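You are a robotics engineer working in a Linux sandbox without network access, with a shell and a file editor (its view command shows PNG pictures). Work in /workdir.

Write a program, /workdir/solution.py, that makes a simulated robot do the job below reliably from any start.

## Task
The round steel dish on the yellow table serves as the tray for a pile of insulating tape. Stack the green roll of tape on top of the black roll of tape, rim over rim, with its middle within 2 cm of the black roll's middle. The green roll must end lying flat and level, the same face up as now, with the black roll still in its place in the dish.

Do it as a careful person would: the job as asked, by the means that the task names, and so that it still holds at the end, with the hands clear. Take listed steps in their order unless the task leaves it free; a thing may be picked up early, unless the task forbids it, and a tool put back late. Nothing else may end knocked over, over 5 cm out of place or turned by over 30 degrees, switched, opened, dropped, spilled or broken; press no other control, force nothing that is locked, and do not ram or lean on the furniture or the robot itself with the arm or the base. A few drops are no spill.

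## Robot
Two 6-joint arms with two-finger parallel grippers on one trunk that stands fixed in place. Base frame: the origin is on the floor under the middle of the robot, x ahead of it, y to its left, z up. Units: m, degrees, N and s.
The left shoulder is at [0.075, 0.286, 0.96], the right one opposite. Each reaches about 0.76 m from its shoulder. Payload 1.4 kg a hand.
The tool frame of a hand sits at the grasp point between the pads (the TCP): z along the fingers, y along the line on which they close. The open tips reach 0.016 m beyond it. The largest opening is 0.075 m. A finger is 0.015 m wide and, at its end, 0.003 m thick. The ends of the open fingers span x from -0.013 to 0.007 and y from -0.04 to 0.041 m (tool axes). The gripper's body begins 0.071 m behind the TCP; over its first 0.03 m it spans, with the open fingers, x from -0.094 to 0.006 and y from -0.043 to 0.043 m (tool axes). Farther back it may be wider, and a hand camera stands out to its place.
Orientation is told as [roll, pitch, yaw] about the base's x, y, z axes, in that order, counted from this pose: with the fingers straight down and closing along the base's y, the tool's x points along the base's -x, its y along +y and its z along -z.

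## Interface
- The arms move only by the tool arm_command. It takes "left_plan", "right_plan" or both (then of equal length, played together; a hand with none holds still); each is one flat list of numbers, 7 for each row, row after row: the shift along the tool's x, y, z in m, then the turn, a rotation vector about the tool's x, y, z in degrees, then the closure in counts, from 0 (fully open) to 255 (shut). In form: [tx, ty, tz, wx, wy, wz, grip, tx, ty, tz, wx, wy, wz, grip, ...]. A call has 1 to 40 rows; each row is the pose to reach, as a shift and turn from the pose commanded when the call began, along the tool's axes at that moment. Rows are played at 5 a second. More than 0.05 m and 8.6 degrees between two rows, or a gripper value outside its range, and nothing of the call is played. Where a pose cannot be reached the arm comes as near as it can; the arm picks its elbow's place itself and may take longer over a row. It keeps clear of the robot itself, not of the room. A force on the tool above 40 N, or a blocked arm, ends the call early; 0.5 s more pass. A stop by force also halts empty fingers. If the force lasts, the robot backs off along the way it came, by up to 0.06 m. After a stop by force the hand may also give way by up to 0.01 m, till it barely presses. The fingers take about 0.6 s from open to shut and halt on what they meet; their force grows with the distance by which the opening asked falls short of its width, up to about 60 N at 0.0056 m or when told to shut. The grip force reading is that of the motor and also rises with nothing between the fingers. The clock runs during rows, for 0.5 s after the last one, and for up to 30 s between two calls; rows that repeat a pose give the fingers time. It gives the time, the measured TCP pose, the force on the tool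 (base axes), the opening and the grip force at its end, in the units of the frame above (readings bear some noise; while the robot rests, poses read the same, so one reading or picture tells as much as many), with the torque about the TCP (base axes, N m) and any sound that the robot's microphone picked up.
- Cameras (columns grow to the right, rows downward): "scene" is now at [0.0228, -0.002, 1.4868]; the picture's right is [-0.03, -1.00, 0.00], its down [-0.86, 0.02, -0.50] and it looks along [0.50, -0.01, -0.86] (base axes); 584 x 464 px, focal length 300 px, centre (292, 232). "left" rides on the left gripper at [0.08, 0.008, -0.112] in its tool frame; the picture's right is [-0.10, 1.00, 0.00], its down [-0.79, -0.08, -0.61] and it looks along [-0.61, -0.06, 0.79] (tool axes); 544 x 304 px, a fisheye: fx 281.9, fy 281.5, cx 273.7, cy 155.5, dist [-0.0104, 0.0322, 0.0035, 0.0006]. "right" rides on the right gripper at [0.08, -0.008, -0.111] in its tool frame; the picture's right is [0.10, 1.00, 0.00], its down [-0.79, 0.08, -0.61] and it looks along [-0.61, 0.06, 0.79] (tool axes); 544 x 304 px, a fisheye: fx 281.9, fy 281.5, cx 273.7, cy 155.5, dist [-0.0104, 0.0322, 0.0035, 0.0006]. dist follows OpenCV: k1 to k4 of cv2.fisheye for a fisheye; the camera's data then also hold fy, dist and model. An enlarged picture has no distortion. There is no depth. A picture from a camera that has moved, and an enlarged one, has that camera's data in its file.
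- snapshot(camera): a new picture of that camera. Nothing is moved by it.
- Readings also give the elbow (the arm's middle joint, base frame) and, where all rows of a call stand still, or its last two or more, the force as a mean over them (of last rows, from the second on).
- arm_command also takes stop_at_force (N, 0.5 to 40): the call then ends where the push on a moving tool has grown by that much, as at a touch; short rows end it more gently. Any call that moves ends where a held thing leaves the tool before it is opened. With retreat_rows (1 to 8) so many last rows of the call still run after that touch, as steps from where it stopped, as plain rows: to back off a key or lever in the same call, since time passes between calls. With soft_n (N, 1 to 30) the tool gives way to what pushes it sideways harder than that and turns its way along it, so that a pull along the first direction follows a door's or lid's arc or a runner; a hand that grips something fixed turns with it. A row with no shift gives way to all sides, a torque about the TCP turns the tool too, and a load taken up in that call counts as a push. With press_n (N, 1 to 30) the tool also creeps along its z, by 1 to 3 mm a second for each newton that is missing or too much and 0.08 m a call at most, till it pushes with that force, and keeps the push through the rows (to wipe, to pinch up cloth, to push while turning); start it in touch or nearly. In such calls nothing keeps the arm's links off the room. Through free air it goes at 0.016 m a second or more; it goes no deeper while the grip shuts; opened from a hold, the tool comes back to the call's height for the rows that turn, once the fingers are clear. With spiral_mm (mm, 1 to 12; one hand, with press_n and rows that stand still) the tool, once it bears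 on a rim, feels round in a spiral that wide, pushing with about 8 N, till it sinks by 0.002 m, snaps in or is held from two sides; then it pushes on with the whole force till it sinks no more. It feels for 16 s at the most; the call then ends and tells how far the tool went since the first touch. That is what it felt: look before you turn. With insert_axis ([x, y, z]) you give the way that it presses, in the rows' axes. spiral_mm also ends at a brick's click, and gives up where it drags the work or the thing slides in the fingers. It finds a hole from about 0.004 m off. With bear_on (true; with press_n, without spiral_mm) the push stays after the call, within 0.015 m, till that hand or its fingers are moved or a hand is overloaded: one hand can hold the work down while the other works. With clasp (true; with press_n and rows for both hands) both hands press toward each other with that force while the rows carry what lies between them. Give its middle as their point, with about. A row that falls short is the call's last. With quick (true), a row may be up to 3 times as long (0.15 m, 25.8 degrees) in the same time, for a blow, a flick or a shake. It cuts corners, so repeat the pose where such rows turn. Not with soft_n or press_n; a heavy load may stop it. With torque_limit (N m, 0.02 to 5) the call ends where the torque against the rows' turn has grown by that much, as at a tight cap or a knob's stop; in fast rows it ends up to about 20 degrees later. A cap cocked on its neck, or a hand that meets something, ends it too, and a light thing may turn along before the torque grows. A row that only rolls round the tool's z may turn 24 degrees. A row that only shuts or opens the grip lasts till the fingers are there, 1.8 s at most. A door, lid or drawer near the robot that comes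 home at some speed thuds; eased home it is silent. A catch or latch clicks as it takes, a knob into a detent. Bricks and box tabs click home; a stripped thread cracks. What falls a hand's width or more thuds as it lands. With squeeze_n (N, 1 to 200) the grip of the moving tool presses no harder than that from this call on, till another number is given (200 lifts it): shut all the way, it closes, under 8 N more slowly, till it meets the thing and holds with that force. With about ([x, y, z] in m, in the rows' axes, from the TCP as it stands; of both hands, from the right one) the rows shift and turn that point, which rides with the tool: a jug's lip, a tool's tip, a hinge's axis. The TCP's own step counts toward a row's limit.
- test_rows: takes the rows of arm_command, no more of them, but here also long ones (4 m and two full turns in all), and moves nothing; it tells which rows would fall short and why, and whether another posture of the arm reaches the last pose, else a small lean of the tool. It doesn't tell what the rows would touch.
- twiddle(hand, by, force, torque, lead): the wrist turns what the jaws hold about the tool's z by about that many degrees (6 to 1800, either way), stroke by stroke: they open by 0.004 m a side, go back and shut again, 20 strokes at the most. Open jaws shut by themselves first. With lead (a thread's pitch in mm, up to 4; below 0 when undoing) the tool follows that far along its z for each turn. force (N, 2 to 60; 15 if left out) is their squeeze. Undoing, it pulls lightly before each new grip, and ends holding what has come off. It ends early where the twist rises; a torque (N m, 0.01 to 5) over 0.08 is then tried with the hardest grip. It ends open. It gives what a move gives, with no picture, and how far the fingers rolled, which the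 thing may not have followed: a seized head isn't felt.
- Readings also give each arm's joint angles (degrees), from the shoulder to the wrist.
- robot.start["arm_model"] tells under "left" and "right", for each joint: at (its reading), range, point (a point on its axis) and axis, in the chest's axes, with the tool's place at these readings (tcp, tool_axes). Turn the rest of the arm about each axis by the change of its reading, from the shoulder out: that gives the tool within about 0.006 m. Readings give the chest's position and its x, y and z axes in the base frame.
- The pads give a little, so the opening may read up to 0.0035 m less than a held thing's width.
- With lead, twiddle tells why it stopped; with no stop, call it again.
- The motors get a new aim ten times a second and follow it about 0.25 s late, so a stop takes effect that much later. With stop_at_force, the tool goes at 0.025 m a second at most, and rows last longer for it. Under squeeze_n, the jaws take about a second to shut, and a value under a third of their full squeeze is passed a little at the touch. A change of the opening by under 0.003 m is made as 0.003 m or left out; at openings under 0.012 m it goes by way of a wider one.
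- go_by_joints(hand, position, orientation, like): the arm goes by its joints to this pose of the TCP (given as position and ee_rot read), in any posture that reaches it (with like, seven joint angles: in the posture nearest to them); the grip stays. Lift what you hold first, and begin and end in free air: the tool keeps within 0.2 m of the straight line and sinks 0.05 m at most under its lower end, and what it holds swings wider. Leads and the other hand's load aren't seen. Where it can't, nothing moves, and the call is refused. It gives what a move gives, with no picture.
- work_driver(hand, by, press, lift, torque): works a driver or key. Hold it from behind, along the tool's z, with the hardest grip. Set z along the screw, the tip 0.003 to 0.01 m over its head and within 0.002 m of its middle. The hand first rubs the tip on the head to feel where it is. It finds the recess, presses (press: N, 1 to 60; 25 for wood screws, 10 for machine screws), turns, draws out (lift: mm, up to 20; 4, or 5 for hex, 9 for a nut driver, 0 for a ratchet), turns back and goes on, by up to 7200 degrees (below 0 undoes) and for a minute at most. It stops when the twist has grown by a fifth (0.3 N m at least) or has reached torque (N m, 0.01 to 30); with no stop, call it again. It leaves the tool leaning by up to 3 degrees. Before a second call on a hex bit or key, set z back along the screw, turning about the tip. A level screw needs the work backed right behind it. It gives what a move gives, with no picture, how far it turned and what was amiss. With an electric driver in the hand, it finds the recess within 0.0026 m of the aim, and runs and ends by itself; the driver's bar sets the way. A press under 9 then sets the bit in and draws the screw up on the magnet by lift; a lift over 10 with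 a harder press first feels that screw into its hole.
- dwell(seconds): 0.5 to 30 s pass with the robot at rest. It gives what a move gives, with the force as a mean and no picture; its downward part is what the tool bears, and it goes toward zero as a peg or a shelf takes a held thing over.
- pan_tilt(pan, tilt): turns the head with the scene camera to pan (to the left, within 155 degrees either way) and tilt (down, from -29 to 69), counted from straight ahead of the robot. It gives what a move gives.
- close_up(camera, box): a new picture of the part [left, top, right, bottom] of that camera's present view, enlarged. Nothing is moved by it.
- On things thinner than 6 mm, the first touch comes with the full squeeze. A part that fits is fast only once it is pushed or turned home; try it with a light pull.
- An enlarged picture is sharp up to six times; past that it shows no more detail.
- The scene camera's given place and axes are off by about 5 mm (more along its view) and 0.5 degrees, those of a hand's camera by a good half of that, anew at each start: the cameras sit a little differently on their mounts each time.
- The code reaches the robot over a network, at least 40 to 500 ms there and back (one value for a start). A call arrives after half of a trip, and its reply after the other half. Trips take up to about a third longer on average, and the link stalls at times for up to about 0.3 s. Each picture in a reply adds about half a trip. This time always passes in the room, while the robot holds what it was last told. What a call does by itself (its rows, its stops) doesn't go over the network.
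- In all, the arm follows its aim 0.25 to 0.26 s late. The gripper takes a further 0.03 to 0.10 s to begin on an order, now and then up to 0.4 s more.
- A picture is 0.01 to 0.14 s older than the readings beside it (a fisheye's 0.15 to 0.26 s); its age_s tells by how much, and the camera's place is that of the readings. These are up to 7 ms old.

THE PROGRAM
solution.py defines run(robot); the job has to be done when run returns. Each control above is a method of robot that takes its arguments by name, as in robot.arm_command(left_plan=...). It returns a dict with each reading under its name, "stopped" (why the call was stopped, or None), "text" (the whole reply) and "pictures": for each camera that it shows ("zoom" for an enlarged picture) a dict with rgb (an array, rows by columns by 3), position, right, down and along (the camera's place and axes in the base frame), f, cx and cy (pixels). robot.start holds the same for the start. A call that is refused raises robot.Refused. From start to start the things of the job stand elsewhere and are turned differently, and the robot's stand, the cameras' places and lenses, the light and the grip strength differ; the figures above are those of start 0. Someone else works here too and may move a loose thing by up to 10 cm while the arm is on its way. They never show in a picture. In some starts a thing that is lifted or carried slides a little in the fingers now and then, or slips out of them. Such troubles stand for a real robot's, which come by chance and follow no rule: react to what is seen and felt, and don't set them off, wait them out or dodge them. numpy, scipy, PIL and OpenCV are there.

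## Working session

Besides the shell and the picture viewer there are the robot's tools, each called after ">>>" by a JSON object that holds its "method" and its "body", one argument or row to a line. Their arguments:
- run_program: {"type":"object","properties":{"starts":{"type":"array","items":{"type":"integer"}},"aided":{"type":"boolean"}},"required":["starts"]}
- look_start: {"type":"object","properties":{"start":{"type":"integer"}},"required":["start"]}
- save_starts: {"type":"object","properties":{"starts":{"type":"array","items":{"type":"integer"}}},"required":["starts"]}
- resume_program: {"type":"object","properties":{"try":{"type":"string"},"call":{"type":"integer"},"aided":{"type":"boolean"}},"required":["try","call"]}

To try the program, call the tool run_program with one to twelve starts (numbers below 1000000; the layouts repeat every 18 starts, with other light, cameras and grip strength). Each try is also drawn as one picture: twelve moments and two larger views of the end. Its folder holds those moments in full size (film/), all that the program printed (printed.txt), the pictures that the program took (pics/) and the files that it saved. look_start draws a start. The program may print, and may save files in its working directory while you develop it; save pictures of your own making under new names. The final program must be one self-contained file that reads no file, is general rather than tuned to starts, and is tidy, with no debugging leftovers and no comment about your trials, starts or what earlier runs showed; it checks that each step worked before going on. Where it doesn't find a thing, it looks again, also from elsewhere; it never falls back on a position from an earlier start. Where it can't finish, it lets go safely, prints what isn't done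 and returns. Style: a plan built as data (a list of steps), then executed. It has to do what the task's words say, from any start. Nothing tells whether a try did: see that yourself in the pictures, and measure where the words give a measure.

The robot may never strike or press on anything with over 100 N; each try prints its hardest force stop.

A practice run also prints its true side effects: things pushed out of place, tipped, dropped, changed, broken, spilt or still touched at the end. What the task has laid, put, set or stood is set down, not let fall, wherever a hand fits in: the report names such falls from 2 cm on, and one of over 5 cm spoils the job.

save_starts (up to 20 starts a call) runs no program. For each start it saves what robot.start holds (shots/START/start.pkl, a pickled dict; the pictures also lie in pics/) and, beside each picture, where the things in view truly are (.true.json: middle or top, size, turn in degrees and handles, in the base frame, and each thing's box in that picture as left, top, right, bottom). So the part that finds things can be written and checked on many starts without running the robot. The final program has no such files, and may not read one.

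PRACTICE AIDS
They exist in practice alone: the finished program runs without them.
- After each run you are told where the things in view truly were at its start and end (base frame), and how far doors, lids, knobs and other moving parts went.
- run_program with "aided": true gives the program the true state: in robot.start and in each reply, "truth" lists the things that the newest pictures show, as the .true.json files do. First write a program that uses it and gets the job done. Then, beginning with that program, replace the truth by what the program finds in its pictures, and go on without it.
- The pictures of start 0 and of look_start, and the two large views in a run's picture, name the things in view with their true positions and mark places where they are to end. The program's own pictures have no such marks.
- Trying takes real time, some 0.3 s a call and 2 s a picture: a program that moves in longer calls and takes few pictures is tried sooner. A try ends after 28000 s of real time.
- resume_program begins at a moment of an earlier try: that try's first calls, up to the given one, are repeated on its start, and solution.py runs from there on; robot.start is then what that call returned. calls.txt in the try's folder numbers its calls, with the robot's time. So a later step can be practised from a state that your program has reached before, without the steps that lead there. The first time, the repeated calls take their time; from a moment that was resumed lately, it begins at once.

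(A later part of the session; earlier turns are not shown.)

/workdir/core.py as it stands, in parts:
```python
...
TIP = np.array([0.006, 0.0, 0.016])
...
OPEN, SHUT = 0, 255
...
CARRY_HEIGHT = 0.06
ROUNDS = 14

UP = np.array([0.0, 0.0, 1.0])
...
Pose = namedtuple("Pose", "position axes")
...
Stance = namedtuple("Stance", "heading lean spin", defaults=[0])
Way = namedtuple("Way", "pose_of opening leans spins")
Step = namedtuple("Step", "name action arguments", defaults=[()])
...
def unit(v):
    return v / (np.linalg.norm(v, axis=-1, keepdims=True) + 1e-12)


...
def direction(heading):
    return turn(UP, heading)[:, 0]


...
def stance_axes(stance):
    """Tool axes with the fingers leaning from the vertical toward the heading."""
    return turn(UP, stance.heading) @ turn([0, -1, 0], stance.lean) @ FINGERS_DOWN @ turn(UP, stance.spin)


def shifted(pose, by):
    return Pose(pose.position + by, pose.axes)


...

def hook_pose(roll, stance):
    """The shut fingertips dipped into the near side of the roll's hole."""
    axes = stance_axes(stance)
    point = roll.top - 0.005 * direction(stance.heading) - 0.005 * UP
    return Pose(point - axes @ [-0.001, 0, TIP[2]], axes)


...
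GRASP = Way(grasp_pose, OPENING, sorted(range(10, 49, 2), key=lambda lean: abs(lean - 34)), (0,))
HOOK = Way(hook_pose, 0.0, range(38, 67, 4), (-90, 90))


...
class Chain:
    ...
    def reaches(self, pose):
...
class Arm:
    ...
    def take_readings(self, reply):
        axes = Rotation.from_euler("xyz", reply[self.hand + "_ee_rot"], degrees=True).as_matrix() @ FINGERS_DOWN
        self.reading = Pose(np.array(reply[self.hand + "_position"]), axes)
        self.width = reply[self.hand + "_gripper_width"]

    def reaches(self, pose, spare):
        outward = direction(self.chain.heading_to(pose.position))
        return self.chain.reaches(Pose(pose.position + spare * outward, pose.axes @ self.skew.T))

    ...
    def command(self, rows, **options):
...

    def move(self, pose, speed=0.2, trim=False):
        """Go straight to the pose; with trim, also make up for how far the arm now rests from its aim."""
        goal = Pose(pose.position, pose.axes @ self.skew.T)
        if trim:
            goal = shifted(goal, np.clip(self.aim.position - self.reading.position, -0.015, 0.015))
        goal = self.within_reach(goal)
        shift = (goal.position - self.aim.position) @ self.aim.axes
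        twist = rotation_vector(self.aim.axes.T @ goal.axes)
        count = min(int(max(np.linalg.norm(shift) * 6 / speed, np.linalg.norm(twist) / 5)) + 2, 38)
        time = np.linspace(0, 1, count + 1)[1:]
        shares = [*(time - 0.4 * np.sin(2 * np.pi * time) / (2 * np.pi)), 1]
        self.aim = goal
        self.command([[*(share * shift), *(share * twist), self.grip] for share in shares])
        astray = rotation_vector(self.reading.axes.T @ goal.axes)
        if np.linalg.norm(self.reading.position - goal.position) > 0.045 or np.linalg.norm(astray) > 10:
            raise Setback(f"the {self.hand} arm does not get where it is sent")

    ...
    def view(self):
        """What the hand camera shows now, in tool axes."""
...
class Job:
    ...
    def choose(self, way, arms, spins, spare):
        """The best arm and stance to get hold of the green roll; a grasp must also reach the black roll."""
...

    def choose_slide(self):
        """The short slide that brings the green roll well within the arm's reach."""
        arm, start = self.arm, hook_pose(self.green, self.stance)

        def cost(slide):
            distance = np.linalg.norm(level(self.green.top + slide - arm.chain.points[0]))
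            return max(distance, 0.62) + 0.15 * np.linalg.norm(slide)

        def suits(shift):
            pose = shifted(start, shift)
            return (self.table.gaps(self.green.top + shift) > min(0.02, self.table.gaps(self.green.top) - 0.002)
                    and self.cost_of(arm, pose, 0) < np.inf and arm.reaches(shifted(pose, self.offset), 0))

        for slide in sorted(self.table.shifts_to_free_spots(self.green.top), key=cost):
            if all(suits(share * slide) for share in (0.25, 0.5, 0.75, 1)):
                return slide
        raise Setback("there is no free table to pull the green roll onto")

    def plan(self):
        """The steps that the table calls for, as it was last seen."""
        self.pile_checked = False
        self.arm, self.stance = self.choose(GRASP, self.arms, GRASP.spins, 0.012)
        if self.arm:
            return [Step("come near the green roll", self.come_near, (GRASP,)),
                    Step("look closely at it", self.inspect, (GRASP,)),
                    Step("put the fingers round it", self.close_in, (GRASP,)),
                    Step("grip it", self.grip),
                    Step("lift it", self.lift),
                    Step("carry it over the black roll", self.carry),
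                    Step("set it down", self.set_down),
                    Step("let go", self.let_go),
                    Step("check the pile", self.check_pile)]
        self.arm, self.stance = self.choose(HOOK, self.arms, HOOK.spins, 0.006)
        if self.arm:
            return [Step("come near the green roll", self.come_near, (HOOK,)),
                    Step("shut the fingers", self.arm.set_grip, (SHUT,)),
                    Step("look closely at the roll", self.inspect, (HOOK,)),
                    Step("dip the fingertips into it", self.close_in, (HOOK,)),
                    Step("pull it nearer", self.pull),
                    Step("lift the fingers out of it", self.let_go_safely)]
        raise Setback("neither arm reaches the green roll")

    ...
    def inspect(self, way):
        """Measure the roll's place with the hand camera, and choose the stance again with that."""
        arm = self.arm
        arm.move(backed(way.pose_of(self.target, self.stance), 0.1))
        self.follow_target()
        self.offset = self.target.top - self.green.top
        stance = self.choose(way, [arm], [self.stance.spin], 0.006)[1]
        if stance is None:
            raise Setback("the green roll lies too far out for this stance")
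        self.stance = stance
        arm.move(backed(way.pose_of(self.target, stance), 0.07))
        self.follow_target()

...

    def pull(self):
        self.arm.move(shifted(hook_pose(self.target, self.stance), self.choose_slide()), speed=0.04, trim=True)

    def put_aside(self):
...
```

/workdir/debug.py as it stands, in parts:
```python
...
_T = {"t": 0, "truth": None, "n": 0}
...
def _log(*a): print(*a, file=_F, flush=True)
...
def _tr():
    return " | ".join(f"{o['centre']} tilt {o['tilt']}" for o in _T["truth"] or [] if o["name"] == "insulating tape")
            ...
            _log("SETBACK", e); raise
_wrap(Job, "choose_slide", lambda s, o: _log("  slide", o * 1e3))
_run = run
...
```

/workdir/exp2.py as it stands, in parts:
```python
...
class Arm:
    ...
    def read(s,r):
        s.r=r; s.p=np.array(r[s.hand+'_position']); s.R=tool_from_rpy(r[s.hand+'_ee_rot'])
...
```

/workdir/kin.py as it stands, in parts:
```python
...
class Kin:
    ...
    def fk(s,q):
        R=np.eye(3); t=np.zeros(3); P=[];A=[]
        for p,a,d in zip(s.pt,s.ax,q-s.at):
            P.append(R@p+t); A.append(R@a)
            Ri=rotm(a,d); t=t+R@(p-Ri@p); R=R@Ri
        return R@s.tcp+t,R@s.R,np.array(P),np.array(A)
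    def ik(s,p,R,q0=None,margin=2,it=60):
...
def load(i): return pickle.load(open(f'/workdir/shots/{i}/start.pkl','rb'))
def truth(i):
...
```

```bash
cd /workdir && sed -n 896,930p core.py; cat runs/012_start21/log.txt | head -60; cat runs/012_start21/calls.txt | head -40; cat kin.py
```

```text
            self.put_aside()
        self.let_go()


def execute(robot, steps):
    for step in steps:
        try:
            step.action(*step.arguments)
        except (Setback, robot.Refused) as trouble:
            raise Setback(f"could not {step.name}: {trouble}") from trouble


def run(robot):
    job = Job(robot)
    take_stock = [Step("let go safely", job.let_go_safely),
                  Step("take the hands away", job.clear_view),
                  Step("find the rolls", job.survey)]
    for rounds_left in range(ROUNDS, -1, -1):
        try:
            execute(robot, take_stock)
            if job.is_stacked():
                print("The green roll lies on the black one.")
                return
            if rounds_left:
                execute(robot, job.plan())
        except Setback as trouble:
            print(trouble)
    print("Not done: the green roll is not stacked on the black one.")
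STEP #0 let go safely 
STEP #0 take the hands away 
  #1 2.8 move l to [260.1 329.9 999.3] err [ 0.  -0.3  0. ] [0.3 0.3 0.3] F [1.3, -0.7, 0.3] w 0.075 elb 115.2
  #2 4.8 move r to [ 260.1 -330.1  999.3] err [ 0.5 -0.2  0.5] [-0.2  0.5 -0.2] F [2.8, 1.4, 1.9] w 0.075 elb 114.8
STEP #2 find the rolls 
  #7 survey green [ 748.6 -267.6  765.6] [ 0.  0. 57.] black [610.4   0.4 784. ] [0.752, -0.265, 0.769] tilt 0 | [0.621, 0.001, 0.783] tilt 0
PLAN 6 right [  2.7  38.  -90. ] swerve 0
STEP #7 come near the green roll [  2.7  38.  -90. ]
  #8 14.1 move r to [ 647.7 -273.3  883.5] err [-2.  -0.7  2.6] [ 0.  -0.1 -0.4] F [-1.9, -0.7, 0.2] w 0.075 elb 78.5
  calib right [-0.7 -1.8  0.1]
  #9 locate green [ 752.9 -266.4  781.3] skew [-1.   0.1 -0.1] share 0.91 [0.752, -0.265, 0.769] tilt 0 | [0.621, 0.001, 0.783] tilt 0
STEP #9 shut the fingers 
  #10 grip 255 0.0 39.0 [0.752, -0.265, 0.769] tilt 0 | [0.621, 0.001, 0.783] tilt 0
STEP #10 look closely at the roll [  2.7  38.  -90. ]
  #11 17.7 move r to [ 676.6 -271.   867.8] err [-0.2  1.2  4.9] [ 0.  -0.7 -0. ] F [-8.4, -1.3, 0.5] w 0.0 elb 69.4
  #12 locate green [ 752.4 -267.2  781.8] skew [-0.9  0.1 -0. ] share 0.95 [0.752, -0.265, 0.769] tilt 0 | [0.621, 0.001, 0.783] tilt 0
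  #13 19.1 move r to [ 694.6 -270.9  844.6] err [-0.6  2.9  5.6] [ 0.1 -0.8 -0. ] F [-6.9, -1.3, 0.1] w 0.0 elb 63.1
  #14 locate green [ 802.2 -244.   781.4] skew [-0.9 -0.   0. ] share 0.93 [0.814, -0.235, 0.77] tilt 0 | [0.621, 0.001, 0.783] tilt 0
SETBACK could not look closely at the roll: the green roll has moved
STEP #14 let go safely [  2.7  38.  -90. ]
  #15 grip 255 0.0 38.4 [0.837, -0.224, 0.769] tilt 0 | [0.621, 0.001, 0.783] tilt 0
  #16 22.8 move r to [ 687.7 -268.4  918. ] err [ -0.5   0.9 -14.6] [-0.3  1.3  0.1] F [0.4, 0.4, -2.0] w 0.0 elb 57.5
  #17 grip 0 0.075 0.0 [0.837, -0.224, 0.769] tilt 0 | [0.621, 0.001, 0.783] tilt 0
  #18 26.8 move r to [ 656.4 -268.9  968.6] err [ 3.3 -0.6 -5.8] [ 0.  -0.3  0.1] F [6.9, 0.7, 0.3] w 0.075 elb 62.3
STEP #18 take the hands away [  2.7  38.  -90. ]
  #19 31.6 move r to [ 260.1 -330.1  999.3] err [ 3.4 -0.   0.9] [-0.4 -0.4  0.4] F [2.5, 0.1, 0.8] w 0.075 elb 115.1
STEP #19 find the rolls [  2.7  38.  -90. ]
  #24 survey green [ 836.3 -226.1  762.8] [ 0.  0. 57.] black [610.4   0.4 784. ] [0.837, -0.224, 0.769] tilt 0 | [0.621, 0.001, 0.783] tilt 0
   SETBACK plan neither arm reaches the green roll [0.837, -0.224, 0.769] tilt 0 | [0.621, 0.001, 0.783] tilt 0
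STEP #24 let go safely 
STEP #24 take the hands away 
STEP #24 find the rolls 
  #29 survey green [ 836.3 -226.1  762.8] [ 0.  0. 57.] black [610.4   0.4 784. ] [0.837, -0.224, 0.769] tilt 0 | [0.621, 0.001, 0.783] tilt 0
   SETBACK plan neither arm reaches the green roll [0.837, -0.224, 0.769] tilt 0 | [0.621, 0.001, 0.783] tilt 0
STEP #29 let go safely 
STEP #29 take the hands away 
STEP #29 find the rolls 
  #34 survey green [ 836.  -226.   763.1] [ 0.  0. 57.] black [610.5   0.4 783.9] [0.837, -0.224, 0.769] tilt 0 | [0.621, 0.001, 0.783] tilt 0
   SETBACK plan neither arm reaches the green roll [0.837, -0.224, 0.769] tilt 0 | [0.621, 0.001, 0.783] tilt 0
STEP #34 let go safely 
STEP #34 take the hands away 
STEP #34 find the rolls 
  #39 survey green [ 835.9 -226.   763.1] [ 0.  0. 57.] black [610.5   0.4 783.9] [0.837, -0.224, 0.769] tilt 0 | [0.621, 0.001, 0.783] tilt 0
   SETBACK plan neither arm reaches the green roll [0.837, -0.224, 0.769] tilt 0 | [0.621, 0.001, 0.783] tilt 0
STEP #39 let go safely 
STEP #39 take the hands away 
STEP #39 find the rolls 
  #44 survey green [ 836.4 -226.1  762.7] [ 0.  0. 57.] black [610.5   0.4 783.9] [0.837, -0.224, 0.769] tilt 0 | [0.621, 0.001, 0.783] tilt 0
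   SETBACK plan neither arm reaches the green roll [0.837, -0.224, 0.769] tilt 0 | [0.621, 0.001, 0.783] tilt 0
STEP #44 let go safely 
STEP #44 take the hands away 
STEP #44 find the rolls 
  #49 survey green [ 836.5 -226.2  762.6] [ 0.  0. 57.] black [610.6   0.4 783.7] [0.837, -0.224, 0.769] tilt 0 | [0.621, 0.001, 0.783] tilt 0
   SETBACK plan neither arm reaches the green roll [0.837, -0.224, 0.769] tilt 0 | [0.621, 0.001, 0.783] tilt 0
STEP #49 let go safely 
STEP #49 take the hands away 
STEP #49 find the rolls 
  #54 survey green [ 836.2 -226.   762.9] [ 0.  0. 57.] black [610.6   0.4 783.8] [0.837, -0.224, 0.769] tilt 0 | [0.621, 0.001, 0.783] tilt 0
   SETBACK plan neither arm reaches the green roll [0.837, -0.224, 0.769] tilt 0 | [0.621, 0.001, 0.783] tilt 0
STEP #54 let go safely 
1 2.8 s arm_command
2 4.8 s arm_command
3 6.2 s pan_tilt
4 6.3 s snapshot
5 6.4 s close_up
6 6.6 s close_up
7 6.8 s close_up
8 14.1 s arm_command
9 14.2 s close_up
10 16.5 s arm_command
11 17.7 s arm_command
12 17.8 s close_up
13 19.1 s arm_command
14 19.1 s close_up
15 20.6 s arm_command
16 22.8 s arm_command
17 24.6 s arm_command
18 26.8 s arm_command
19 31.6 s arm_command
20 32.7 s pan_tilt
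21 32.8 s snapshot
22 32.9 s close_up
23 33.0 s close_up
24 33.3 s close_up
25 37.9 s pan_tilt
26 38.0 s snapshot
27 38.1 s close_up
28 38.3 s close_up
29 38.5 s close_up
30 43.4 s pan_tilt
31 43.5 s snapshot
32 43.6 s close_up
33 43.8 s close_up
34 44.0 s close_up
35 48.7 s pan_tilt
36 48.8 s snapshot
37 48.9 s close_up
38 49.1 s close_up
39 49.3 s close_up
40 53.9 s pan_tilt
import numpy as np, pickle, json
from scipy.spatial.transform import Rotation as Rot
DOWN=np.diag([-1.,1,-1])
def rotm(axis,deg):
    return Rot.from_rotvec(np.asarray(axis,float)*np.radians(deg)).as_matrix()
def tool_from_rpy(rpy): return Rot.from_euler('xyz',rpy,degrees=True).as_matrix()@DOWN
def rpy_from_tool(R): return Rot.from_matrix(R@DOWN).as_euler('xyz',degrees=True)
def lean_pose(az,lean): return rotm([0,0,1],az)@rotm([0,1,0],-lean)@DOWN
class Kin:
    def __init__(s,start,hand):
        m=start['arm_model'][hand]
        C=np.array(start['chest axes']).T; c=np.array(start['chest position'])
        idx=[i for i in range(7) if np.linalg.norm(m['axis'][i])>0.5]; s.idx=idx
        s.at=np.array(m['at'])[idx]; s.rng=np.array(m['range'])[idx]
        s.pt=np.array(m['point'])[idx]@C.T+c; s.ax=np.array(m['axis'])[idx]@C.T
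        s.ax/=np.linalg.norm(s.ax,axis=1)[:,None]
        s.tcp=C@m['tcp']+c; s.R=Rot.from_matrix(C@np.array(m['tool_axes']).T).as_matrix()
    def fk(s,q):
        R=np.eye(3); t=np.zeros(3); P=[];A=[]
        for p,a,d in zip(s.pt,s.ax,q-s.at):
            P.append(R@p+t); A.append(R@a)
            Ri=rotm(a,d); t=t+R@(p-Ri@p); R=R@Ri
        return R@s.tcp+t,R@s.R,np.array(P),np.array(A)
    def ik(s,p,R,q0=None,margin=2,it=60):
        q=(s.at if q0 is None else q0).copy()
        for _ in range(it):
            p1,R1,P,A=s.fk(q)
            e=np.r_[p-p1,0.2*Rot.from_matrix(R@R1.T).as_rotvec()]
            if np.linalg.norm(e)<2e-4: break
            J=np.vstack([np.cross(A,p1-P).T,0.2*A.T])
            dq=np.degrees(np.linalg.solve(J.T@J+1e-4*np.eye(6),J.T@e))
            dq*=min(1,15/np.abs(dq).max())
            q=np.clip(q+dq,s.rng[:,0]+margin,s.rng[:,1]-margin)
        return q,np.linalg.norm(e)
def load(i): return pickle.load(open(f'/workdir/shots/{i}/start.pkl','rb'))
def truth(i):
    d={}
    for c in ['scene','left','right']:
        for o in json.load(open(f'/workdir/shots/{i}/pics/000_{c}.true.json'))['things']:
            n=o['name']
            if n=='insulating tape': n='green' if o['centre'][2]<0.775 else 'black'
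            d[n]=np.array(o['centre'])
    return d
```

```bash
cd /workdir && python3 - <<'E'
import kin, numpy as np
for i in range(18):
    T=kin.truth(i)
    g=T['green']; b=T['black']
    d=[np.hypot(g[0]-0.06,g[1]-s*0.3) for s in (1,-1)]
    e=[np.hypot(b[0]-0.06,b[1]-s*0.3) for s in (1,-1)]
    print(i,np.round(g,3),np.round(d,3),np.round(b,3),np.round(e,3), round(np.linalg.norm((g-b)[:2]),3))
E
ls runs/012_start21 runs/012_start21/pics | head -40
```

```text
0 [ 0.596 -0.157  0.769] [0.704 0.555] [0.496 0.126 0.783] [0.469 0.61 ] 0.3
1 [ 0.471 -0.045  0.769] [0.537 0.484] [0.43  0.122 0.783] [0.411 0.561] 0.172
2 [0.501 0.027 0.769] [0.519 0.549] [0.357 0.194 0.783] [0.315 0.576] 0.221
3 [ 0.752 -0.265  0.769] [0.893 0.693] [0.621 0.001 0.783] [0.636 0.637] 0.297
4 [0.6   0.104 0.769] [0.574 0.674] [0.497 0.196 0.783] [0.449 0.661] 0.138
5 [0.677 0.068 0.769] [0.659 0.718] [0.52  0.173 0.783] [0.477 0.66 ] 0.189
6 [0.381 0.033 0.769] [0.418 0.463] [0.443 0.179 0.783] [0.402 0.613] 0.159
7 [ 0.576 -0.114  0.769] [0.662 0.548] [0.621 0.072 0.783] [0.606 0.673] 0.191
8 [0.53  0.028 0.769] [0.543 0.573] [0.433 0.118 0.783] [0.415 0.56 ] 0.132
9 [ 0.61  -0.088  0.769] [0.673 0.589] [0.441 0.181 0.783] [0.399 0.614] 0.318
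10 [ 0.584 -0.127  0.769] [0.676 0.552] [0.624 0.069 0.783] [0.609 0.674] 0.2
11 [ 0.574 -0.095  0.769] [0.648 0.553] [0.474 0.219 0.783] [0.422 0.664] 0.33
12 [ 0.657 -0.108  0.769] [0.723 0.627] [0.463 0.159 0.783] [0.427 0.611] 0.33
13 [ 0.624 -0.037  0.769] [0.657 0.622] [0.497 0.144 0.783] [0.464 0.623] 0.221
14 [0.66  0.005 0.769] [0.669 0.673] [0.537 0.156 0.783] [0.498 0.66 ] 0.195
15 [ 0.72  -0.185  0.769] [0.819 0.67 ] [0.598 0.095 0.783] [0.576 0.667] 0.305
16 [ 0.486 -0.165  0.769] [0.631 0.447] [0.452 0.1   0.783] [0.44 0.56] 0.267
17 [ 0.711 -0.03   0.769] [0.73  0.705] [0.558 0.063 0.783] [0.552 0.616] 0.179
runs/012_start21:
calls.txt
film
film.png
log.txt
pics
printed.txt
solution.py

runs/012_start21/pics:
000_left.json
000_left.png
000_right.json
000_right.png
000_scene.json
000_scene.png
005_scene.json
005_scene.png
006_zoom.json
006_zoom.png
007_zoom.json
007_zoom.png
008_zoom.json
008_zoom.png
011_zoom.json
011_zoom.png
014_zoom.json
014_zoom.png
016_zoom.json
016_zoom.png
026_scene.json
026_scene.png
027_zoom.json
027_zoom.png
028_zoom.json
028_zoom.png
029_zoom.json
029_zoom.png
032_scene.json
032_scene.png
```

```bash
cd /workdir && cat > t6.py <<'E'
from core import *
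import kin
class R: pass
r=R(); r.start=kin.load(3); j=Job(r); a=j.arms[1]
k=kin.Kin(r.start,'right')
print(k.pt.round(3)); print(k.rng)
for spin in (-90,90,0,180):
  for lean in (58,62,66,70,74,78,82):
    st=Stance(5,lean,spin); ax=stance_axes(st)
    best=None
    for d in np.arange(0.70,0.82,0.002):
        tip=a.chain.points[0]*[1,1,0]+d*direction(5)+0.777*UP
        pose=Pose(tip-ax@[-0.001,0,TIP[2]],ax)
        if a.chain.reaches(pose): best=(d,pose)
    if best is None: print(spin,lean,None); continue
    d,pose=best
    q,e=k.ik(pose.position,pose.axes,it=200); P=k.fk(q)[2]
    hull=pose.position+a.hull(0)@ax.T
    print(spin,lean,'tip reach',round(d,3),'joint z',(P[:,2]-0.76).round(3),'hull min',(hull[:,2]-0.76).round(3)[[0,6,12,18,19,20,21,22,23]],'housing',round((hull[24:,2]-0.76).min(),3),q.round())
E
python3 t6.py
```

```text
[[ 0.06  -0.3    0.919]
 [ 0.079 -0.294  0.96 ]
 [ 0.151 -0.27   1.213]
 [ 0.39  -0.19   1.203]
 [ 0.428 -0.177  1.129]
 [ 0.391 -0.19   1.093]]
[[-148.  173.]
 [ -88.  118.]
 [   2.  175.]
 [ -88.   88.]
 [   2.  178.]
 [-118.  118.]]
-90 58 tip reach 0.75 joint z [0.159 0.2   0.179 0.153 0.147 0.095] hull min [0.02  0.035 0.057 0.084 0.031 0.084 0.031 0.084 0.031] housing 0.078 [  9.  94.  15.  12.  93. -88.]
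-90 62 tip reach 0.758 joint z [0.159 0.2   0.168 0.137 0.137 0.086] hull min [0.02  0.034 0.055 0.08  0.025 0.08  0.025 0.08  0.025] housing 0.071 [  9.  97.  14.   7.  94. -88.]
-90 66 tip reach 0.762 joint z [0.159 0.2   0.175 0.121 0.127 0.077] hull min [0.02  0.033 0.053 0.076 0.02  0.076 0.02  0.076 0.02 ] housing 0.063 [  9.  95.  20.  -2.  94. -88.]
-90 70 tip reach 0.766 joint z [0.159 0.2   0.165 0.105 0.116 0.067] hull min [0.02  0.032 0.051 0.072 0.014 0.072 0.014 0.072 0.014] housing 0.055 [  9.  98.  20.  -7.  94. -89.]
-90 74 tip reach 0.768 joint z [0.159 0.2   0.156 0.088 0.105 0.058] hull min [0.02  0.03  0.048 0.068 0.008 0.068 0.008 0.068 0.008] housing 0.047 [  9.  99.  20. -14.  94. -89.]
-90 78 tip reach 0.768 joint z [0.159 0.2   0.149 0.07  0.094 0.048] hull min [0.02  0.029 0.045 0.063 0.002 0.063 0.002 0.063 0.002] housing 0.039 [  9. 101.  21. -20.  94. -89.]
-90 82 tip reach 0.768 joint z [0.159 0.2   0.125 0.053 0.082 0.038] hull min [ 0.02   0.028  0.042  0.058 -0.003  0.058 -0.003  0.058 -0.003] housing 0.031 [  9. 107.  14. -22.  94. -89.]
90 58 tip reach 0.75 joint z [0.159 0.2   0.18  0.153 0.147 0.095] hull min [0.014 0.021 0.025 0.031 0.084 0.031 0.084 0.031 0.084] housing 0.065 [ 1. 94. 15. 12. 87. 88.]
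90 62 tip reach 0.758 joint z [0.159 0.2   0.168 0.137 0.137 0.086] hull min [0.014 0.02  0.022 0.025 0.08  0.025 0.08  0.025 0.08 ] housing 0.057 [ 1. 97. 14.  7. 86. 88.]
90 66 tip reach 0.762 joint z [0.159 0.2   0.174 0.121 0.127 0.077] hull min [0.014 0.018 0.018 0.02  0.076 0.02  0.076 0.02  0.076] housing 0.049 [ 1. 96. 20. -2. 86. 88.]
90 70 tip reach 0.766 joint z [0.159 0.2   0.165 0.105 0.116 0.067] hull min [0.014 0.017 0.015 0.014 0.072 0.014 0.072 0.014 0.072] housing 0.04 [ 1. 98. 20. -8. 86. 89.]
90 74 tip reach 0.768 joint z [0.159 0.2   0.156 0.088 0.105 0.058] hull min [0.014 0.015 0.011 0.008 0.068 0.008 0.068 0.008 0.068] housing 0.032 [  1. 100.  20. -14.  86.  89.]
90 78 tip reach 0.768 joint z [0.159 0.2   0.149 0.07  0.094 0.048] hull min [0.014 0.014 0.008 0.002 0.063 0.002 0.063 0.002 0.063] housing 0.023 [  1. 101.  21. -20.  86.  89.]
90 82 tip reach 0.768 joint z [0.159 0.2   0.125 0.053 0.082 0.038] hull min [ 0.014  0.012  0.005 -0.003  0.058 -0.003  0.058 -0.003  0.058] housing 0.015 [  1. 107.  14. -22.  86.  89.]
0 58 tip reach 0.73 joint z [0.159 0.2   0.21  0.189 0.183 0.131] hull min [0.011 0.022 0.035 0.051 0.051 0.094 0.094 0.136 0.136] housing 0.002 [ 5. 88. 21. 14. 90.  0.]
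0 62 tip reach 0.742 joint z [0.159 0.2   0.187 0.175 0.175 0.124] hull min [0.011 0.021 0.032 0.046 0.046 0.091 0.091 0.135 0.135] housing -0.01 [ 5. 93. 14. 11. 90.  0.]
0 66 tip reach 0.752 joint z [0.159 0.2   0.18  0.16  0.166 0.116] hull min [0.011 0.019 0.029 0.042 0.042 0.087 0.087 0.133 0.133] housing -0.022 [ 5. 94. 14.  6. 90.  0.]
0 70 tip reach 0.76 joint z [0.159 0.2   0.172 0.145 0.157 0.108] hull min [0.01  0.018 0.026 0.036 0.036 0.083 0.083 0.13  0.13 ] housing -0.033 [ 5. 96. 14.  0. 90.  0.]
0 74 tip reach 0.766 joint z [0.159 0.2   0.166 0.129 0.147 0.099] hull min [0.01  0.016 0.023 0.031 0.031 0.079 0.079 0.127 0.127] housing -0.044 [ 5. 97. 15. -6. 90.  0.]
0 78 tip reach 0.77 joint z [0.159 0.2   0.168 0.112 0.136 0.09 ] hull min [0.01  0.015 0.02  0.026 0.026 0.075 0.075 0.124 0.124] housing -0.056 [  5.  97.  19. -14.  90.   0.]
0 82 tip reach 0.774 joint z [0.159 0.2   0.146 0.095 0.124 0.08 ] hull min [0.01  0.013 0.016 0.021 0.021 0.07  0.07  0.12  0.12 ] housing -0.066 [  5. 102.  14. -17.  90.   0.]
180 58 None
180 62 None
180 66 None
180 70 None
180 74 None
180 78 None
180 82 None
```

View /workdir/runs/012_start21/film.png

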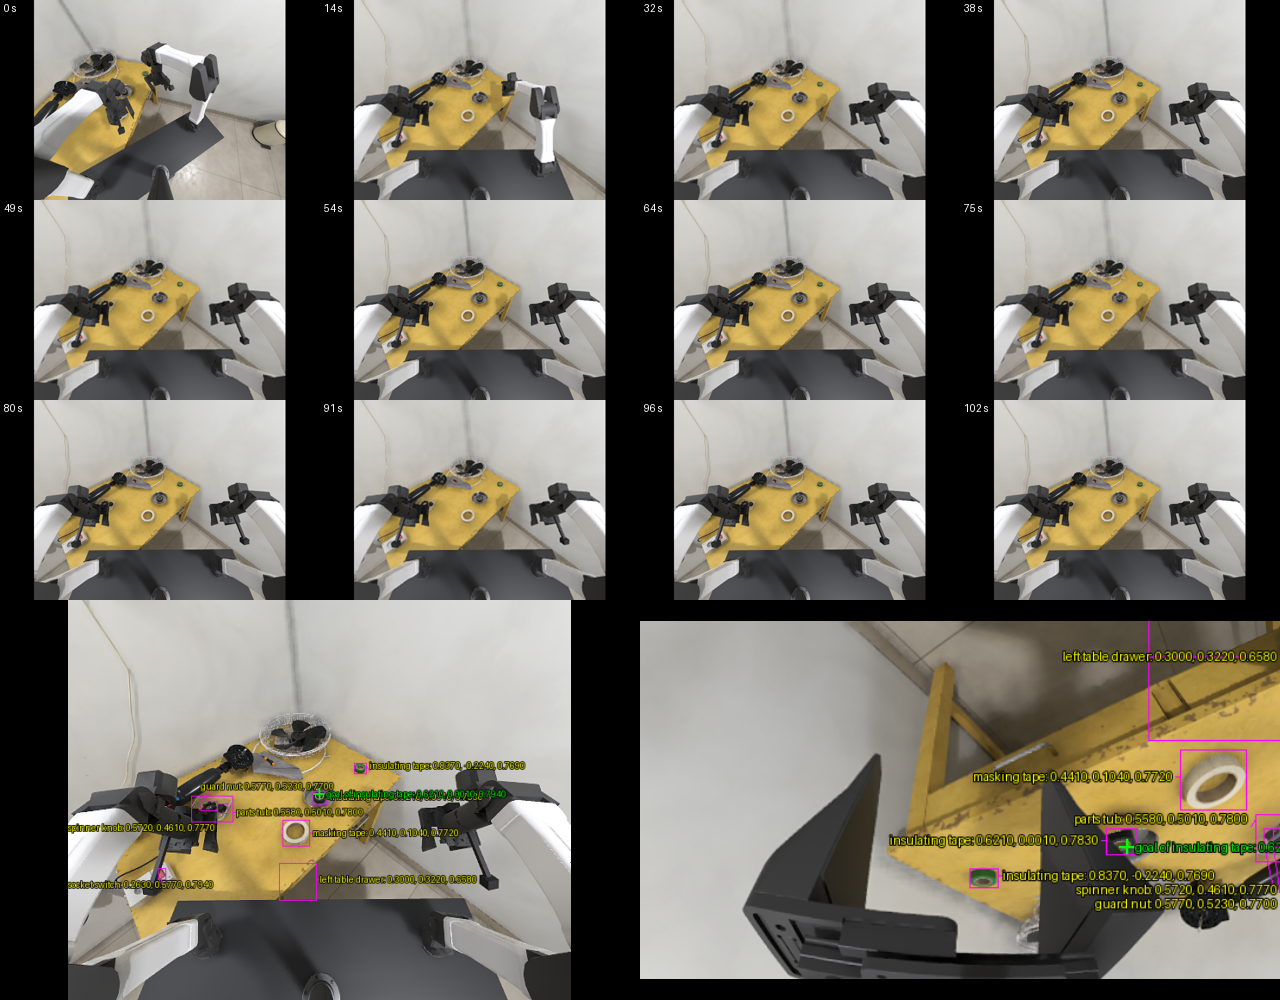

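```bash
cd /workdir && tail -30 runs/011_start21/solution.py; head -20 runs/011_start21/log.txt; cat runs/011_start21/printed.txt | head; cat runs/010_start21/printed.txt | head; head -5 runs/011_start21/calls.txt; cat runs/012_start30/log.txt | tail -32
```

```text
import numpy as np
def run(robot):
    def show(r):
        g=[o for o in r.get("truth",[]) if o["name"]=="insulating tape"]
        print(r["time_s"], r["right_position"], r["right_gripper_width"], r["right_grasp_force"], r["stopped"], [(o["centre"],o["tilt"]) for o in g if o["centre"][1]<-0.1])
    show(robot.arm_command(right_plan=[0,0,0,0,0,0,255]*5,squeeze_n=200))
    up=np.array([-np.sin(np.radians(36)),0,-np.cos(np.radians(36))])
    for i in range(7):
        rows=[v for s in (0.5,1,1) for v in [*(up*0.01*s),0,0,0,255]]
        r=robot.arm_command(right_plan=[float(v) for v in rows]); show(r)

        if r["stopped"]: break
60.5 [0.6729, -0.1722, 0.7836] 0.0608 49.9 None [([0.674, -0.175, 0.77], 0)]
61.7 [0.6726, -0.1723, 0.784] 0.0608 50.2 None [([0.674, -0.175, 0.77], 0)]
62.9 [0.6659, -0.173, 0.7867] 0.0608 49.6 None [([0.667, -0.177, 0.772], 2)]
64.1 [0.6641, -0.1739, 0.7924] 0.0608 49.9 None [([0.665, -0.177, 0.777], 2)]
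65.4 [0.6638, -0.1738, 0.8008] 0.0608 50.1 None [([0.664, -0.177, 0.786], 2)]
66.5 [0.6639, -0.1735, 0.8106] 0.0608 49.8 None [([0.664, -0.177, 0.795], 2)]
67.7 [0.6639, -0.1737, 0.8205] 0.0608 50.5 None [([0.665, -0.177, 0.806], 2)]
68.9 [0.6645, -0.1732, 0.8336] 0.0608 49.8 None [([0.665, -0.176, 0.819], 2)]
60.1 [0.6696, -0.1728, 0.7845] 0.0608 29.7 None [([0.671, -0.176, 0.77], 1)]
61.5 [0.6668, -0.1727, 0.785] 0.0608 30.6 None [([0.668, -0.176, 0.77], 1)]
62.8 [0.664, -0.1734, 0.7914] 0.0608 30.2 None [([0.665, -0.177, 0.776], 2)]
64.1 [0.6642, -0.1737, 0.8015] 0.0608 29.9 None [([0.665, -0.177, 0.786], 2)]
66.3 [0.6664, -0.1743, 0.8167] 0.0196 0.0 stopped in row 3 (right hand): the held thing left the tool; the commanded pose is now the measured one [([0.664, -0.176, 0.769], 0)]
1 2.8 s arm_command
2 4.8 s arm_command
3 6.2 s pan_tilt
4 6.2 s snapshot
5 6.4 s close_up
  #17 locate green [ 658.5 -108.8  778.1] skew [ 0.1 -0.4 -0. ] share 0.96 [0.657, -0.108, 0.769] tilt 0 | [0.463, 0.159, 0.783] tilt 0
  #18 grip 255 0.0602 50.7 [0.657, -0.108, 0.77] tilt 0 | [0.463, 0.159, 0.783] tilt 0
STEP #18 lift it [18.5 34.   0. ]
  #19 25.2 move r to [ 643.8 -113.8  842.6] err [-1.2  0.4 -4.3] [-0.3  0.8  0.1] F [-3.4, -1.8, -1.6] w 0.06 elb 35.2
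  #20 held [ 1.5  0.1 10.1] lean/roll [34.6 -0.1] base [ 646.7 -112.6  828.9] share 0.88 [0.645, -0.112, 0.819] tilt 1 | [0.463, 0.159, 0.783] tilt 0
  #21 26.9 move r to [ 638.8 -115.3  850.2] err [-0.2  0.2 -2.5] [-0.3  0.8  0. ] F [6.0, 2.5, -1.6] w 0.06 elb 33.4
  #22 held [ 1.5  0.1 10.1] lean/roll [34.6 -0.1] base [ 642.4 -114.   837.5] share 0.94 [0.641, -0.114, 0.828] tilt 2 | [0.463, 0.159, 0.783] tilt 0
STEP #22 carry it over the black roll [18.5 34.   0. ]
  #23 31.7 move r to [445.  140.7 867.6] err [ 1.1 -1.6  9.2] [ 0.1 -0.1  0.2] F [-3.6, -3.7, -0.8] w 0.0592 elb 52.9
  #24 held [ 1.5  0.1 10.1] lean/roll [36.4  0.1] base [449.4 142.4 867.2] share 0.95 [0.448, 0.141, 0.855] tilt 2 | [0.463, 0.159, 0.783] tilt 0
  #24 locate black [464.  159.8 795.6] skew [ 0.4 -0.2 -0.3] share 0.9 [0.448, 0.141, 0.855] tilt 2 | [0.463, 0.159, 0.783] tilt 0
  #25 33.6 move r to [457.6 152.4 853.6] err [-1.4 -1.1  0.2] [-0.8  0.   0. ] F [-4.4, -6.3, 0.0] w 0.0592 elb 50.2
  #26 held [ 1.6  0.1 10. ] lean/roll [36.5  0.1] base [459.6 154.1 844.3] share 0.96 [0.458, 0.153, 0.832] tilt 1 | [0.463, 0.159, 0.783] tilt 0
  #26 locate black [464.5 159.8 795.5] skew [ 0.4 -0.2 -0.3] share 0.65 [0.458, 0.153, 0.832] tilt 1 | [0.463, 0.159, 0.783] tilt 0
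STEP #26 set it down [48.9  0.   0. ]
  #27 36.2 move r to [461.6 156.3 835.5] err [-1.7  0.2  1. ] [-0.8  0.2  0. ] F [-5.2, -5.2, -0.5] w 0.0592 elb 48.5
  #28 held [1.7 0.1 9.9] lean/roll [36.5  0.1] base [463.2 158.9 826.8] share 0.95 [0.462, 0.159, 0.815] tilt 1 | [0.463, 0.159, 0.783] tilt 0
  #29 38.3 move r to [461.6 156.3 821.5] err [1.9 3.6 4.9] [-0.3 -0.3  0. ] F [-2.0, -2.4, 0.6] w 0.0592 elb 48.3
  #30 held [1.7 0.1 9.9] lean/roll [36.4  0.1] base [466.5 162.8 816.8] share 0.89 [0.465, 0.162, 0.805] tilt 0 | [0.463, 0.159, 0.783] tilt 0
  #31 40.2 move r to [461.6 156.3 820.5] err [4.3 6.  4.1] [ 1.1 -1.1  0.1] F [8.6, 9.0, 1.3] w 0.0592 elb 50.3
  #32 held [1.6 0.1 9.9] lean/roll [37.6  0.2] base [469.2 165.6 814.7] share 0.91 [0.467, 0.166, 0.803] tilt 0 | [0.463, 0.159, 0.784] tilt 0
STEP #32 let go [48.9  0.   0. ]
  #33 grip 0 0.075 0.0 [0.467, 0.166, 0.802] tilt 0 | [0.463, 0.159, 0.783] tilt 0
  #34 45.3 move r to [445.3 139.6 883.3] err [ 1.1  1.1 -7.7] [-0.4  0.3 -0.1] F [4.3, 4.6, 0.0] w 0.075 elb 59.8
STEP #34 check the pile [48.9  0.   0. ]
  #35 locate green [468.6 165.6 814.4] skew [ 0.4 -0.  -0.3] share 0.93 [0.467, 0.166, 0.802] tilt 0 | [0.463, 0.159, 0.783] tilt 0
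STEP #35 let go safely [48.9  0.   0. ]
STEP #35 take the hands away [48.9  0.   0. ]
  #36 47.4 move r to [431.  121.3 956.9] err [ -1.2  -0.8 -12.6] [-0.8  0.5  0.1] F [0.8, 0.2, -2.7] w 0.075 elb 57.4
  #37 51.5 move r to [ 260.1 -330.2  999.1] err [ 0.7 -0.  -1.8] [-0.4  0.2 -0.3] F [0.1, 0.1, -0.2] w 0.075 elb 115.6
STEP #37 find the rolls [48.9  0.   0. ]
  #41 survey green [472.5 174.9 820.4] [ 0.  0. 57.] black [468.4 167.9 802.4] [0.467, 0.166, 0.802] tilt 0 | [0.463, 0.159, 0.783] tilt 0head: cannot open 'runs/011_start21/log.txt' for reading: No such file or directory
```

```bash
cd /workdir && cp core.py core_v2.py && cat >> debug.py <<'E'
_init = Job.__init__
def _new_init(self, robot):
    if "arm_model" in robot.start: return _init(self, robot)
    import pickle
    real = robot.start
    robot.start = pickle.load(open("/workdir/shots/3/start.pkl", "rb"))
    _init(self, robot)
    for a in self.arms: a.take_readings(real); a.aim = a.reading
Job.__init__ = _new_init
E
python3 - <<'E'
s=open('core.py').read()
s=s.replace('''def hook_pose(roll, stance):
    """The shut fingertips dipped into the near side of the roll's hole."""
    axes = stance_axes(stance)
    point = roll.top - 0.005 * direction(stance.heading) - 0.005 * UP
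    return Pose(point - axes @ [-0.001, 0, TIP[2]], axes)
''','''def fingertip_pose(short, dip, roll, stance):
    """The shut fingertips so far short of the roll's middle and so far below its upper face."""
    axes = stance_axes(stance)
    point = roll.top - short * direction(stance.heading) - dip * UP
    return Pose(point - axes @ [-0.001, 0, TIP[2]], axes)
''')
s=s.replace('''HOOK = Way(hook_pose, 0.0, range(38, 67, 4), (-90, 90))
''','''HOOK = Way(partial(fingertip_pose, 0.005, 0.005), 0.0, range(38, 67, 4), (-90, 90))
DRAG = Way(partial(fingertip_pose, 0.022, -0.003), 0.0, (62, 66, 68), (-90, 90))
''')
s=s.replace('''    def move(self, pose, speed=0.2, trim=False):''','''    def move(self, pose, speed=0.2, trim=False, **options):''')
s=s.replace('''self.grip] for share in shares])''','''self.grip] for share in shares], **options)''')
s=s.replace('''    def choose_slide(self):''','''    def choose_slide(self, way):''')
s=s.replace('''hook_pose(self.green, self.stance)''','''way.pose_of(self.green, self.stance)''')
s=s.replace('''        self.arm, self.stance = self.choose(HOOK, self.arms, HOOK.spins, 0.006)
        if self.arm:
            return [Step("come near the green roll", self.come_near, (HOOK,)),
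                    Step("shut the fingers", self.arm.set_grip, (SHUT,)),
                    Step("look closely at the roll", self.inspect, (HOOK,)),
                    Step("dip the fingertips into it", self.close_in, (HOOK,)),
                    Step("pull it nearer", self.pull),
                    Step("lift the fingers out of it", self.let_go_safely)]
''','''        for way, spare in ((HOOK, 0.006), (DRAG, 0.0)):
            self.arm, self.stance = self.choose(way, self.arms, way.spins, spare)
            if self.arm:
                return [Step("come near the green roll", self.come_near, (way,)),
                        Step("shut the fingers", self.arm.set_grip, (SHUT,)),
                        Step("look closely at the roll", self.inspect, (way,)),
                        Step("put the fingertips to it", self.close_in, (way,)),
                        Step("pull it nearer", self.pull, (way,)),
                        Step("lift the fingers off it", self.let_go_safely)]
''')
s=s.replace('''self.choose(way, [arm], [self.stance.spin], 0.006)[1]''','''self.choose(way, [arm], [self.stance.spin], 0.006 if way is not DRAG else 0)[1]''')
s=s.replace('''    def pull(self):
        self.arm.move(shifted(hook_pose(self.target, self.stance), self.choose_slide()), speed=0.04, trim=True)
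''','''    def pull(self, way):
        arm = self.arm
        if way is HOOK:
            arm.move(shifted(way.pose_of(self.target, self.stance), self.choose_slide(way)), speed=0.04, trim=True)
            return
        slide = unit(self.choose_slide(way))
        for k in range(8):
            rows = [[*(s * 0.005 * (k > 0) * slide @ arm.aim.axes), 0, 0, 0, SHUT] for s in (0.25, 0.5, 0.75, 1, 1)]
            arm.command(rows, press_n=2, insert_axis=[float(v) for v in -UP @ arm.aim.axes])
            _log(_T["reply"]["text"][:300], arm.pose.position * 1e3)
            self.arm.view()
            _log(_tr())
        arm.aim = arm.reading
''')
open('exp.py','w').write(s.replace("ROUNDS = 14","ROUNDS = 2"))
E
sed -i 's/_wrap(Job, "choose_slide", lambda s, o:/_wrap(Job, "choose_slide", lambda s, o, *a:/' debug.py
cat exp.py debug.py > solution.py
```

```text
(no output)
```

>>> {"method": "resume_program", "body": {
  "try": "012_start21",
  "call": 19,
  "aided": true
}}

```text
start 21: the program crashed; ended at 32 s after 0 calls; force stops 0; side effects: none; picture: runs/013_start21/film.png
truly, at the start (base frame, m): insulating tape middle [0.752, -0.265, 0.769], turned 148.0 degrees; insulating tape middle [0.621, 0.001, 0.783], turned -45.0 degrees; masking tape middle [0.441, 0.104, 0.772], turned -45.0 degrees; steel parts dish middle [0.621, 0.001, 0.781], turned -45.0 degrees; left table drawer middle [0.3, 0.322, 0.658], slid to 0.0 (shut 0.0, open 0.34)
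truly, at the end (base frame, m): insulating tape middle [0.837, -0.224, 0.769], turned 148.0 degrees; insulating tape middle [0.621, 0.001, 0.783], turned -45.0 degrees; socket switch middle [0.263, 0.577, 0.794], turned to -12.0 degrees (shut -12.0, open 12.0); left table drawer middle [0.3, 0.322, 0.658], slid to 0.0 (shut 0.0, open 0.34); masking tape middle [0.441, 0.104, 0.772], turned -45.0 degrees; spinner knob middle [0.572, 0.461, 0.777], turned -45.0 degrees; parts tub middle [0.558, 0.501, 0.78], turned 173.0 degrees; guard nut middle [0.577, 0.523, 0.77], turned -37.0 degrees
truly, parts that move: left table drawer slides from 0 (shut) to 340 (open) mm: 0 at the start, 0 to 0 on the way, 0 at the end; right table drawer slides from 0 (shut) to 340 (open) mm: 0 at the start, 0 to 0 on the way, 0 at the end; socket switch turns from -12 (shut) to 12 (open) degrees: -12 at the start, -12 to -12 on the way, -12 at the end
Traceback (most recent call last):
  File "solution.py", line 985, in run
    _run(_Spy(robot))
    ~~~~^^^^^^^^^^^^^
  File "solution.py", line 922, in run
    job = Job(robot)
  File "solution.py", line 988, in _new_init
    if "arm_model" in robot.start: return _init(self, robot)
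                                          ~~~~~^^^^^^^^^^^^^
  File "solution.py", line 603, in __init__
    self.arms = [Arm(robot, hand) for hand in ("left", "right")]
                 ~~~^^^^^^^^^^^^^
  File "solution.py", line 482, in __init__
    picture = robot.start["pictures"][hand]
              ~~~~~~~~~~~~~~~~~~~~~~~^^^^^^
KeyError: 'left'
```

```bash
cd /workdir && sed -i 's/if "arm_model" in robot.start: return _init/if {"left", "right"} <= set(robot.start["pictures"]): return _init/' debug.py && cat exp.py debug.py > solution.py
```

```text
(no output)
```

>>> {"method": "resume_program", "body": {
  "try": "012_start21",
  "call": 19,
  "aided": true
}}

```text
start 21: the program ran to its end; ended at 75 s after 37 calls; force stops 0; side effects: none; picture: runs/014_start21/film.png
truly, at the start (base frame, m): insulating tape middle [0.752, -0.265, 0.769], turned 148.0 degrees; insulating tape middle [0.621, 0.001, 0.783], turned -45.0 degrees; masking tape middle [0.441, 0.104, 0.772], turned -45.0 degrees; steel parts dish middle [0.621, 0.001, 0.781], turned -45.0 degrees; left table drawer middle [0.3, 0.322, 0.658], slid to 0.0 (shut 0.0, open 0.34)
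truly, at the end (base frame, m): insulating tape middle [0.835, -0.225, 0.769], turned 145.0 degrees; insulating tape middle [0.621, 0.001, 0.783], turned -45.0 degrees; right table drawer middle [0.686, -0.064, 0.658], slid to 0.0 (shut 0.0, open 0.34); ring clasp middle [0.947, -0.05, 0.764], turned to 50.0 degrees (shut 0.0, open 70.0); steel parts dish middle [0.621, 0.001, 0.781], turned -45.0 degrees; socket switch middle [0.263, 0.577, 0.794], turned to -12.0 degrees (shut -12.0, open 12.0); left table drawer middle [0.3, 0.322, 0.658], slid to 0.0 (shut 0.0, open 0.34); masking tape middle [0.441, 0.104, 0.772], turned -45.0 degrees; spinner knob middle [0.572, 0.461, 0.777], turned -45.0 degrees; parts tub middle [0.558, 0.501, 0.78], turned 173.0 degrees; guard nut middle [0.577, 0.523, 0.77], turned -37.0 degrees
truly, parts that move: left table drawer slides from 0 (shut) to 340 (open) mm: 0 at the start, 0 to 0 on the way, 0 at the end; socket switch turns from -12 (shut) to 12 (open) degrees: -12 at the start, -12 to -12 on the way, -12 at the end; right table drawer slides from 0 (shut) to 340 (open) mm: 0 at the start, 0 to 0 on the way, 0 at the end; ring clasp turns from 0 (shut) to 70 (open) degrees: 50 at the start, 50 to 50 on the way, 50 at the end
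could not lift the fingers off it: the right arm does not get where it is sent
could not let go safely: the right arm does not get where it is sent
could not let go safely: the right arm does not get where it is sent
Not done: the green roll is not stacked on the black one.
```

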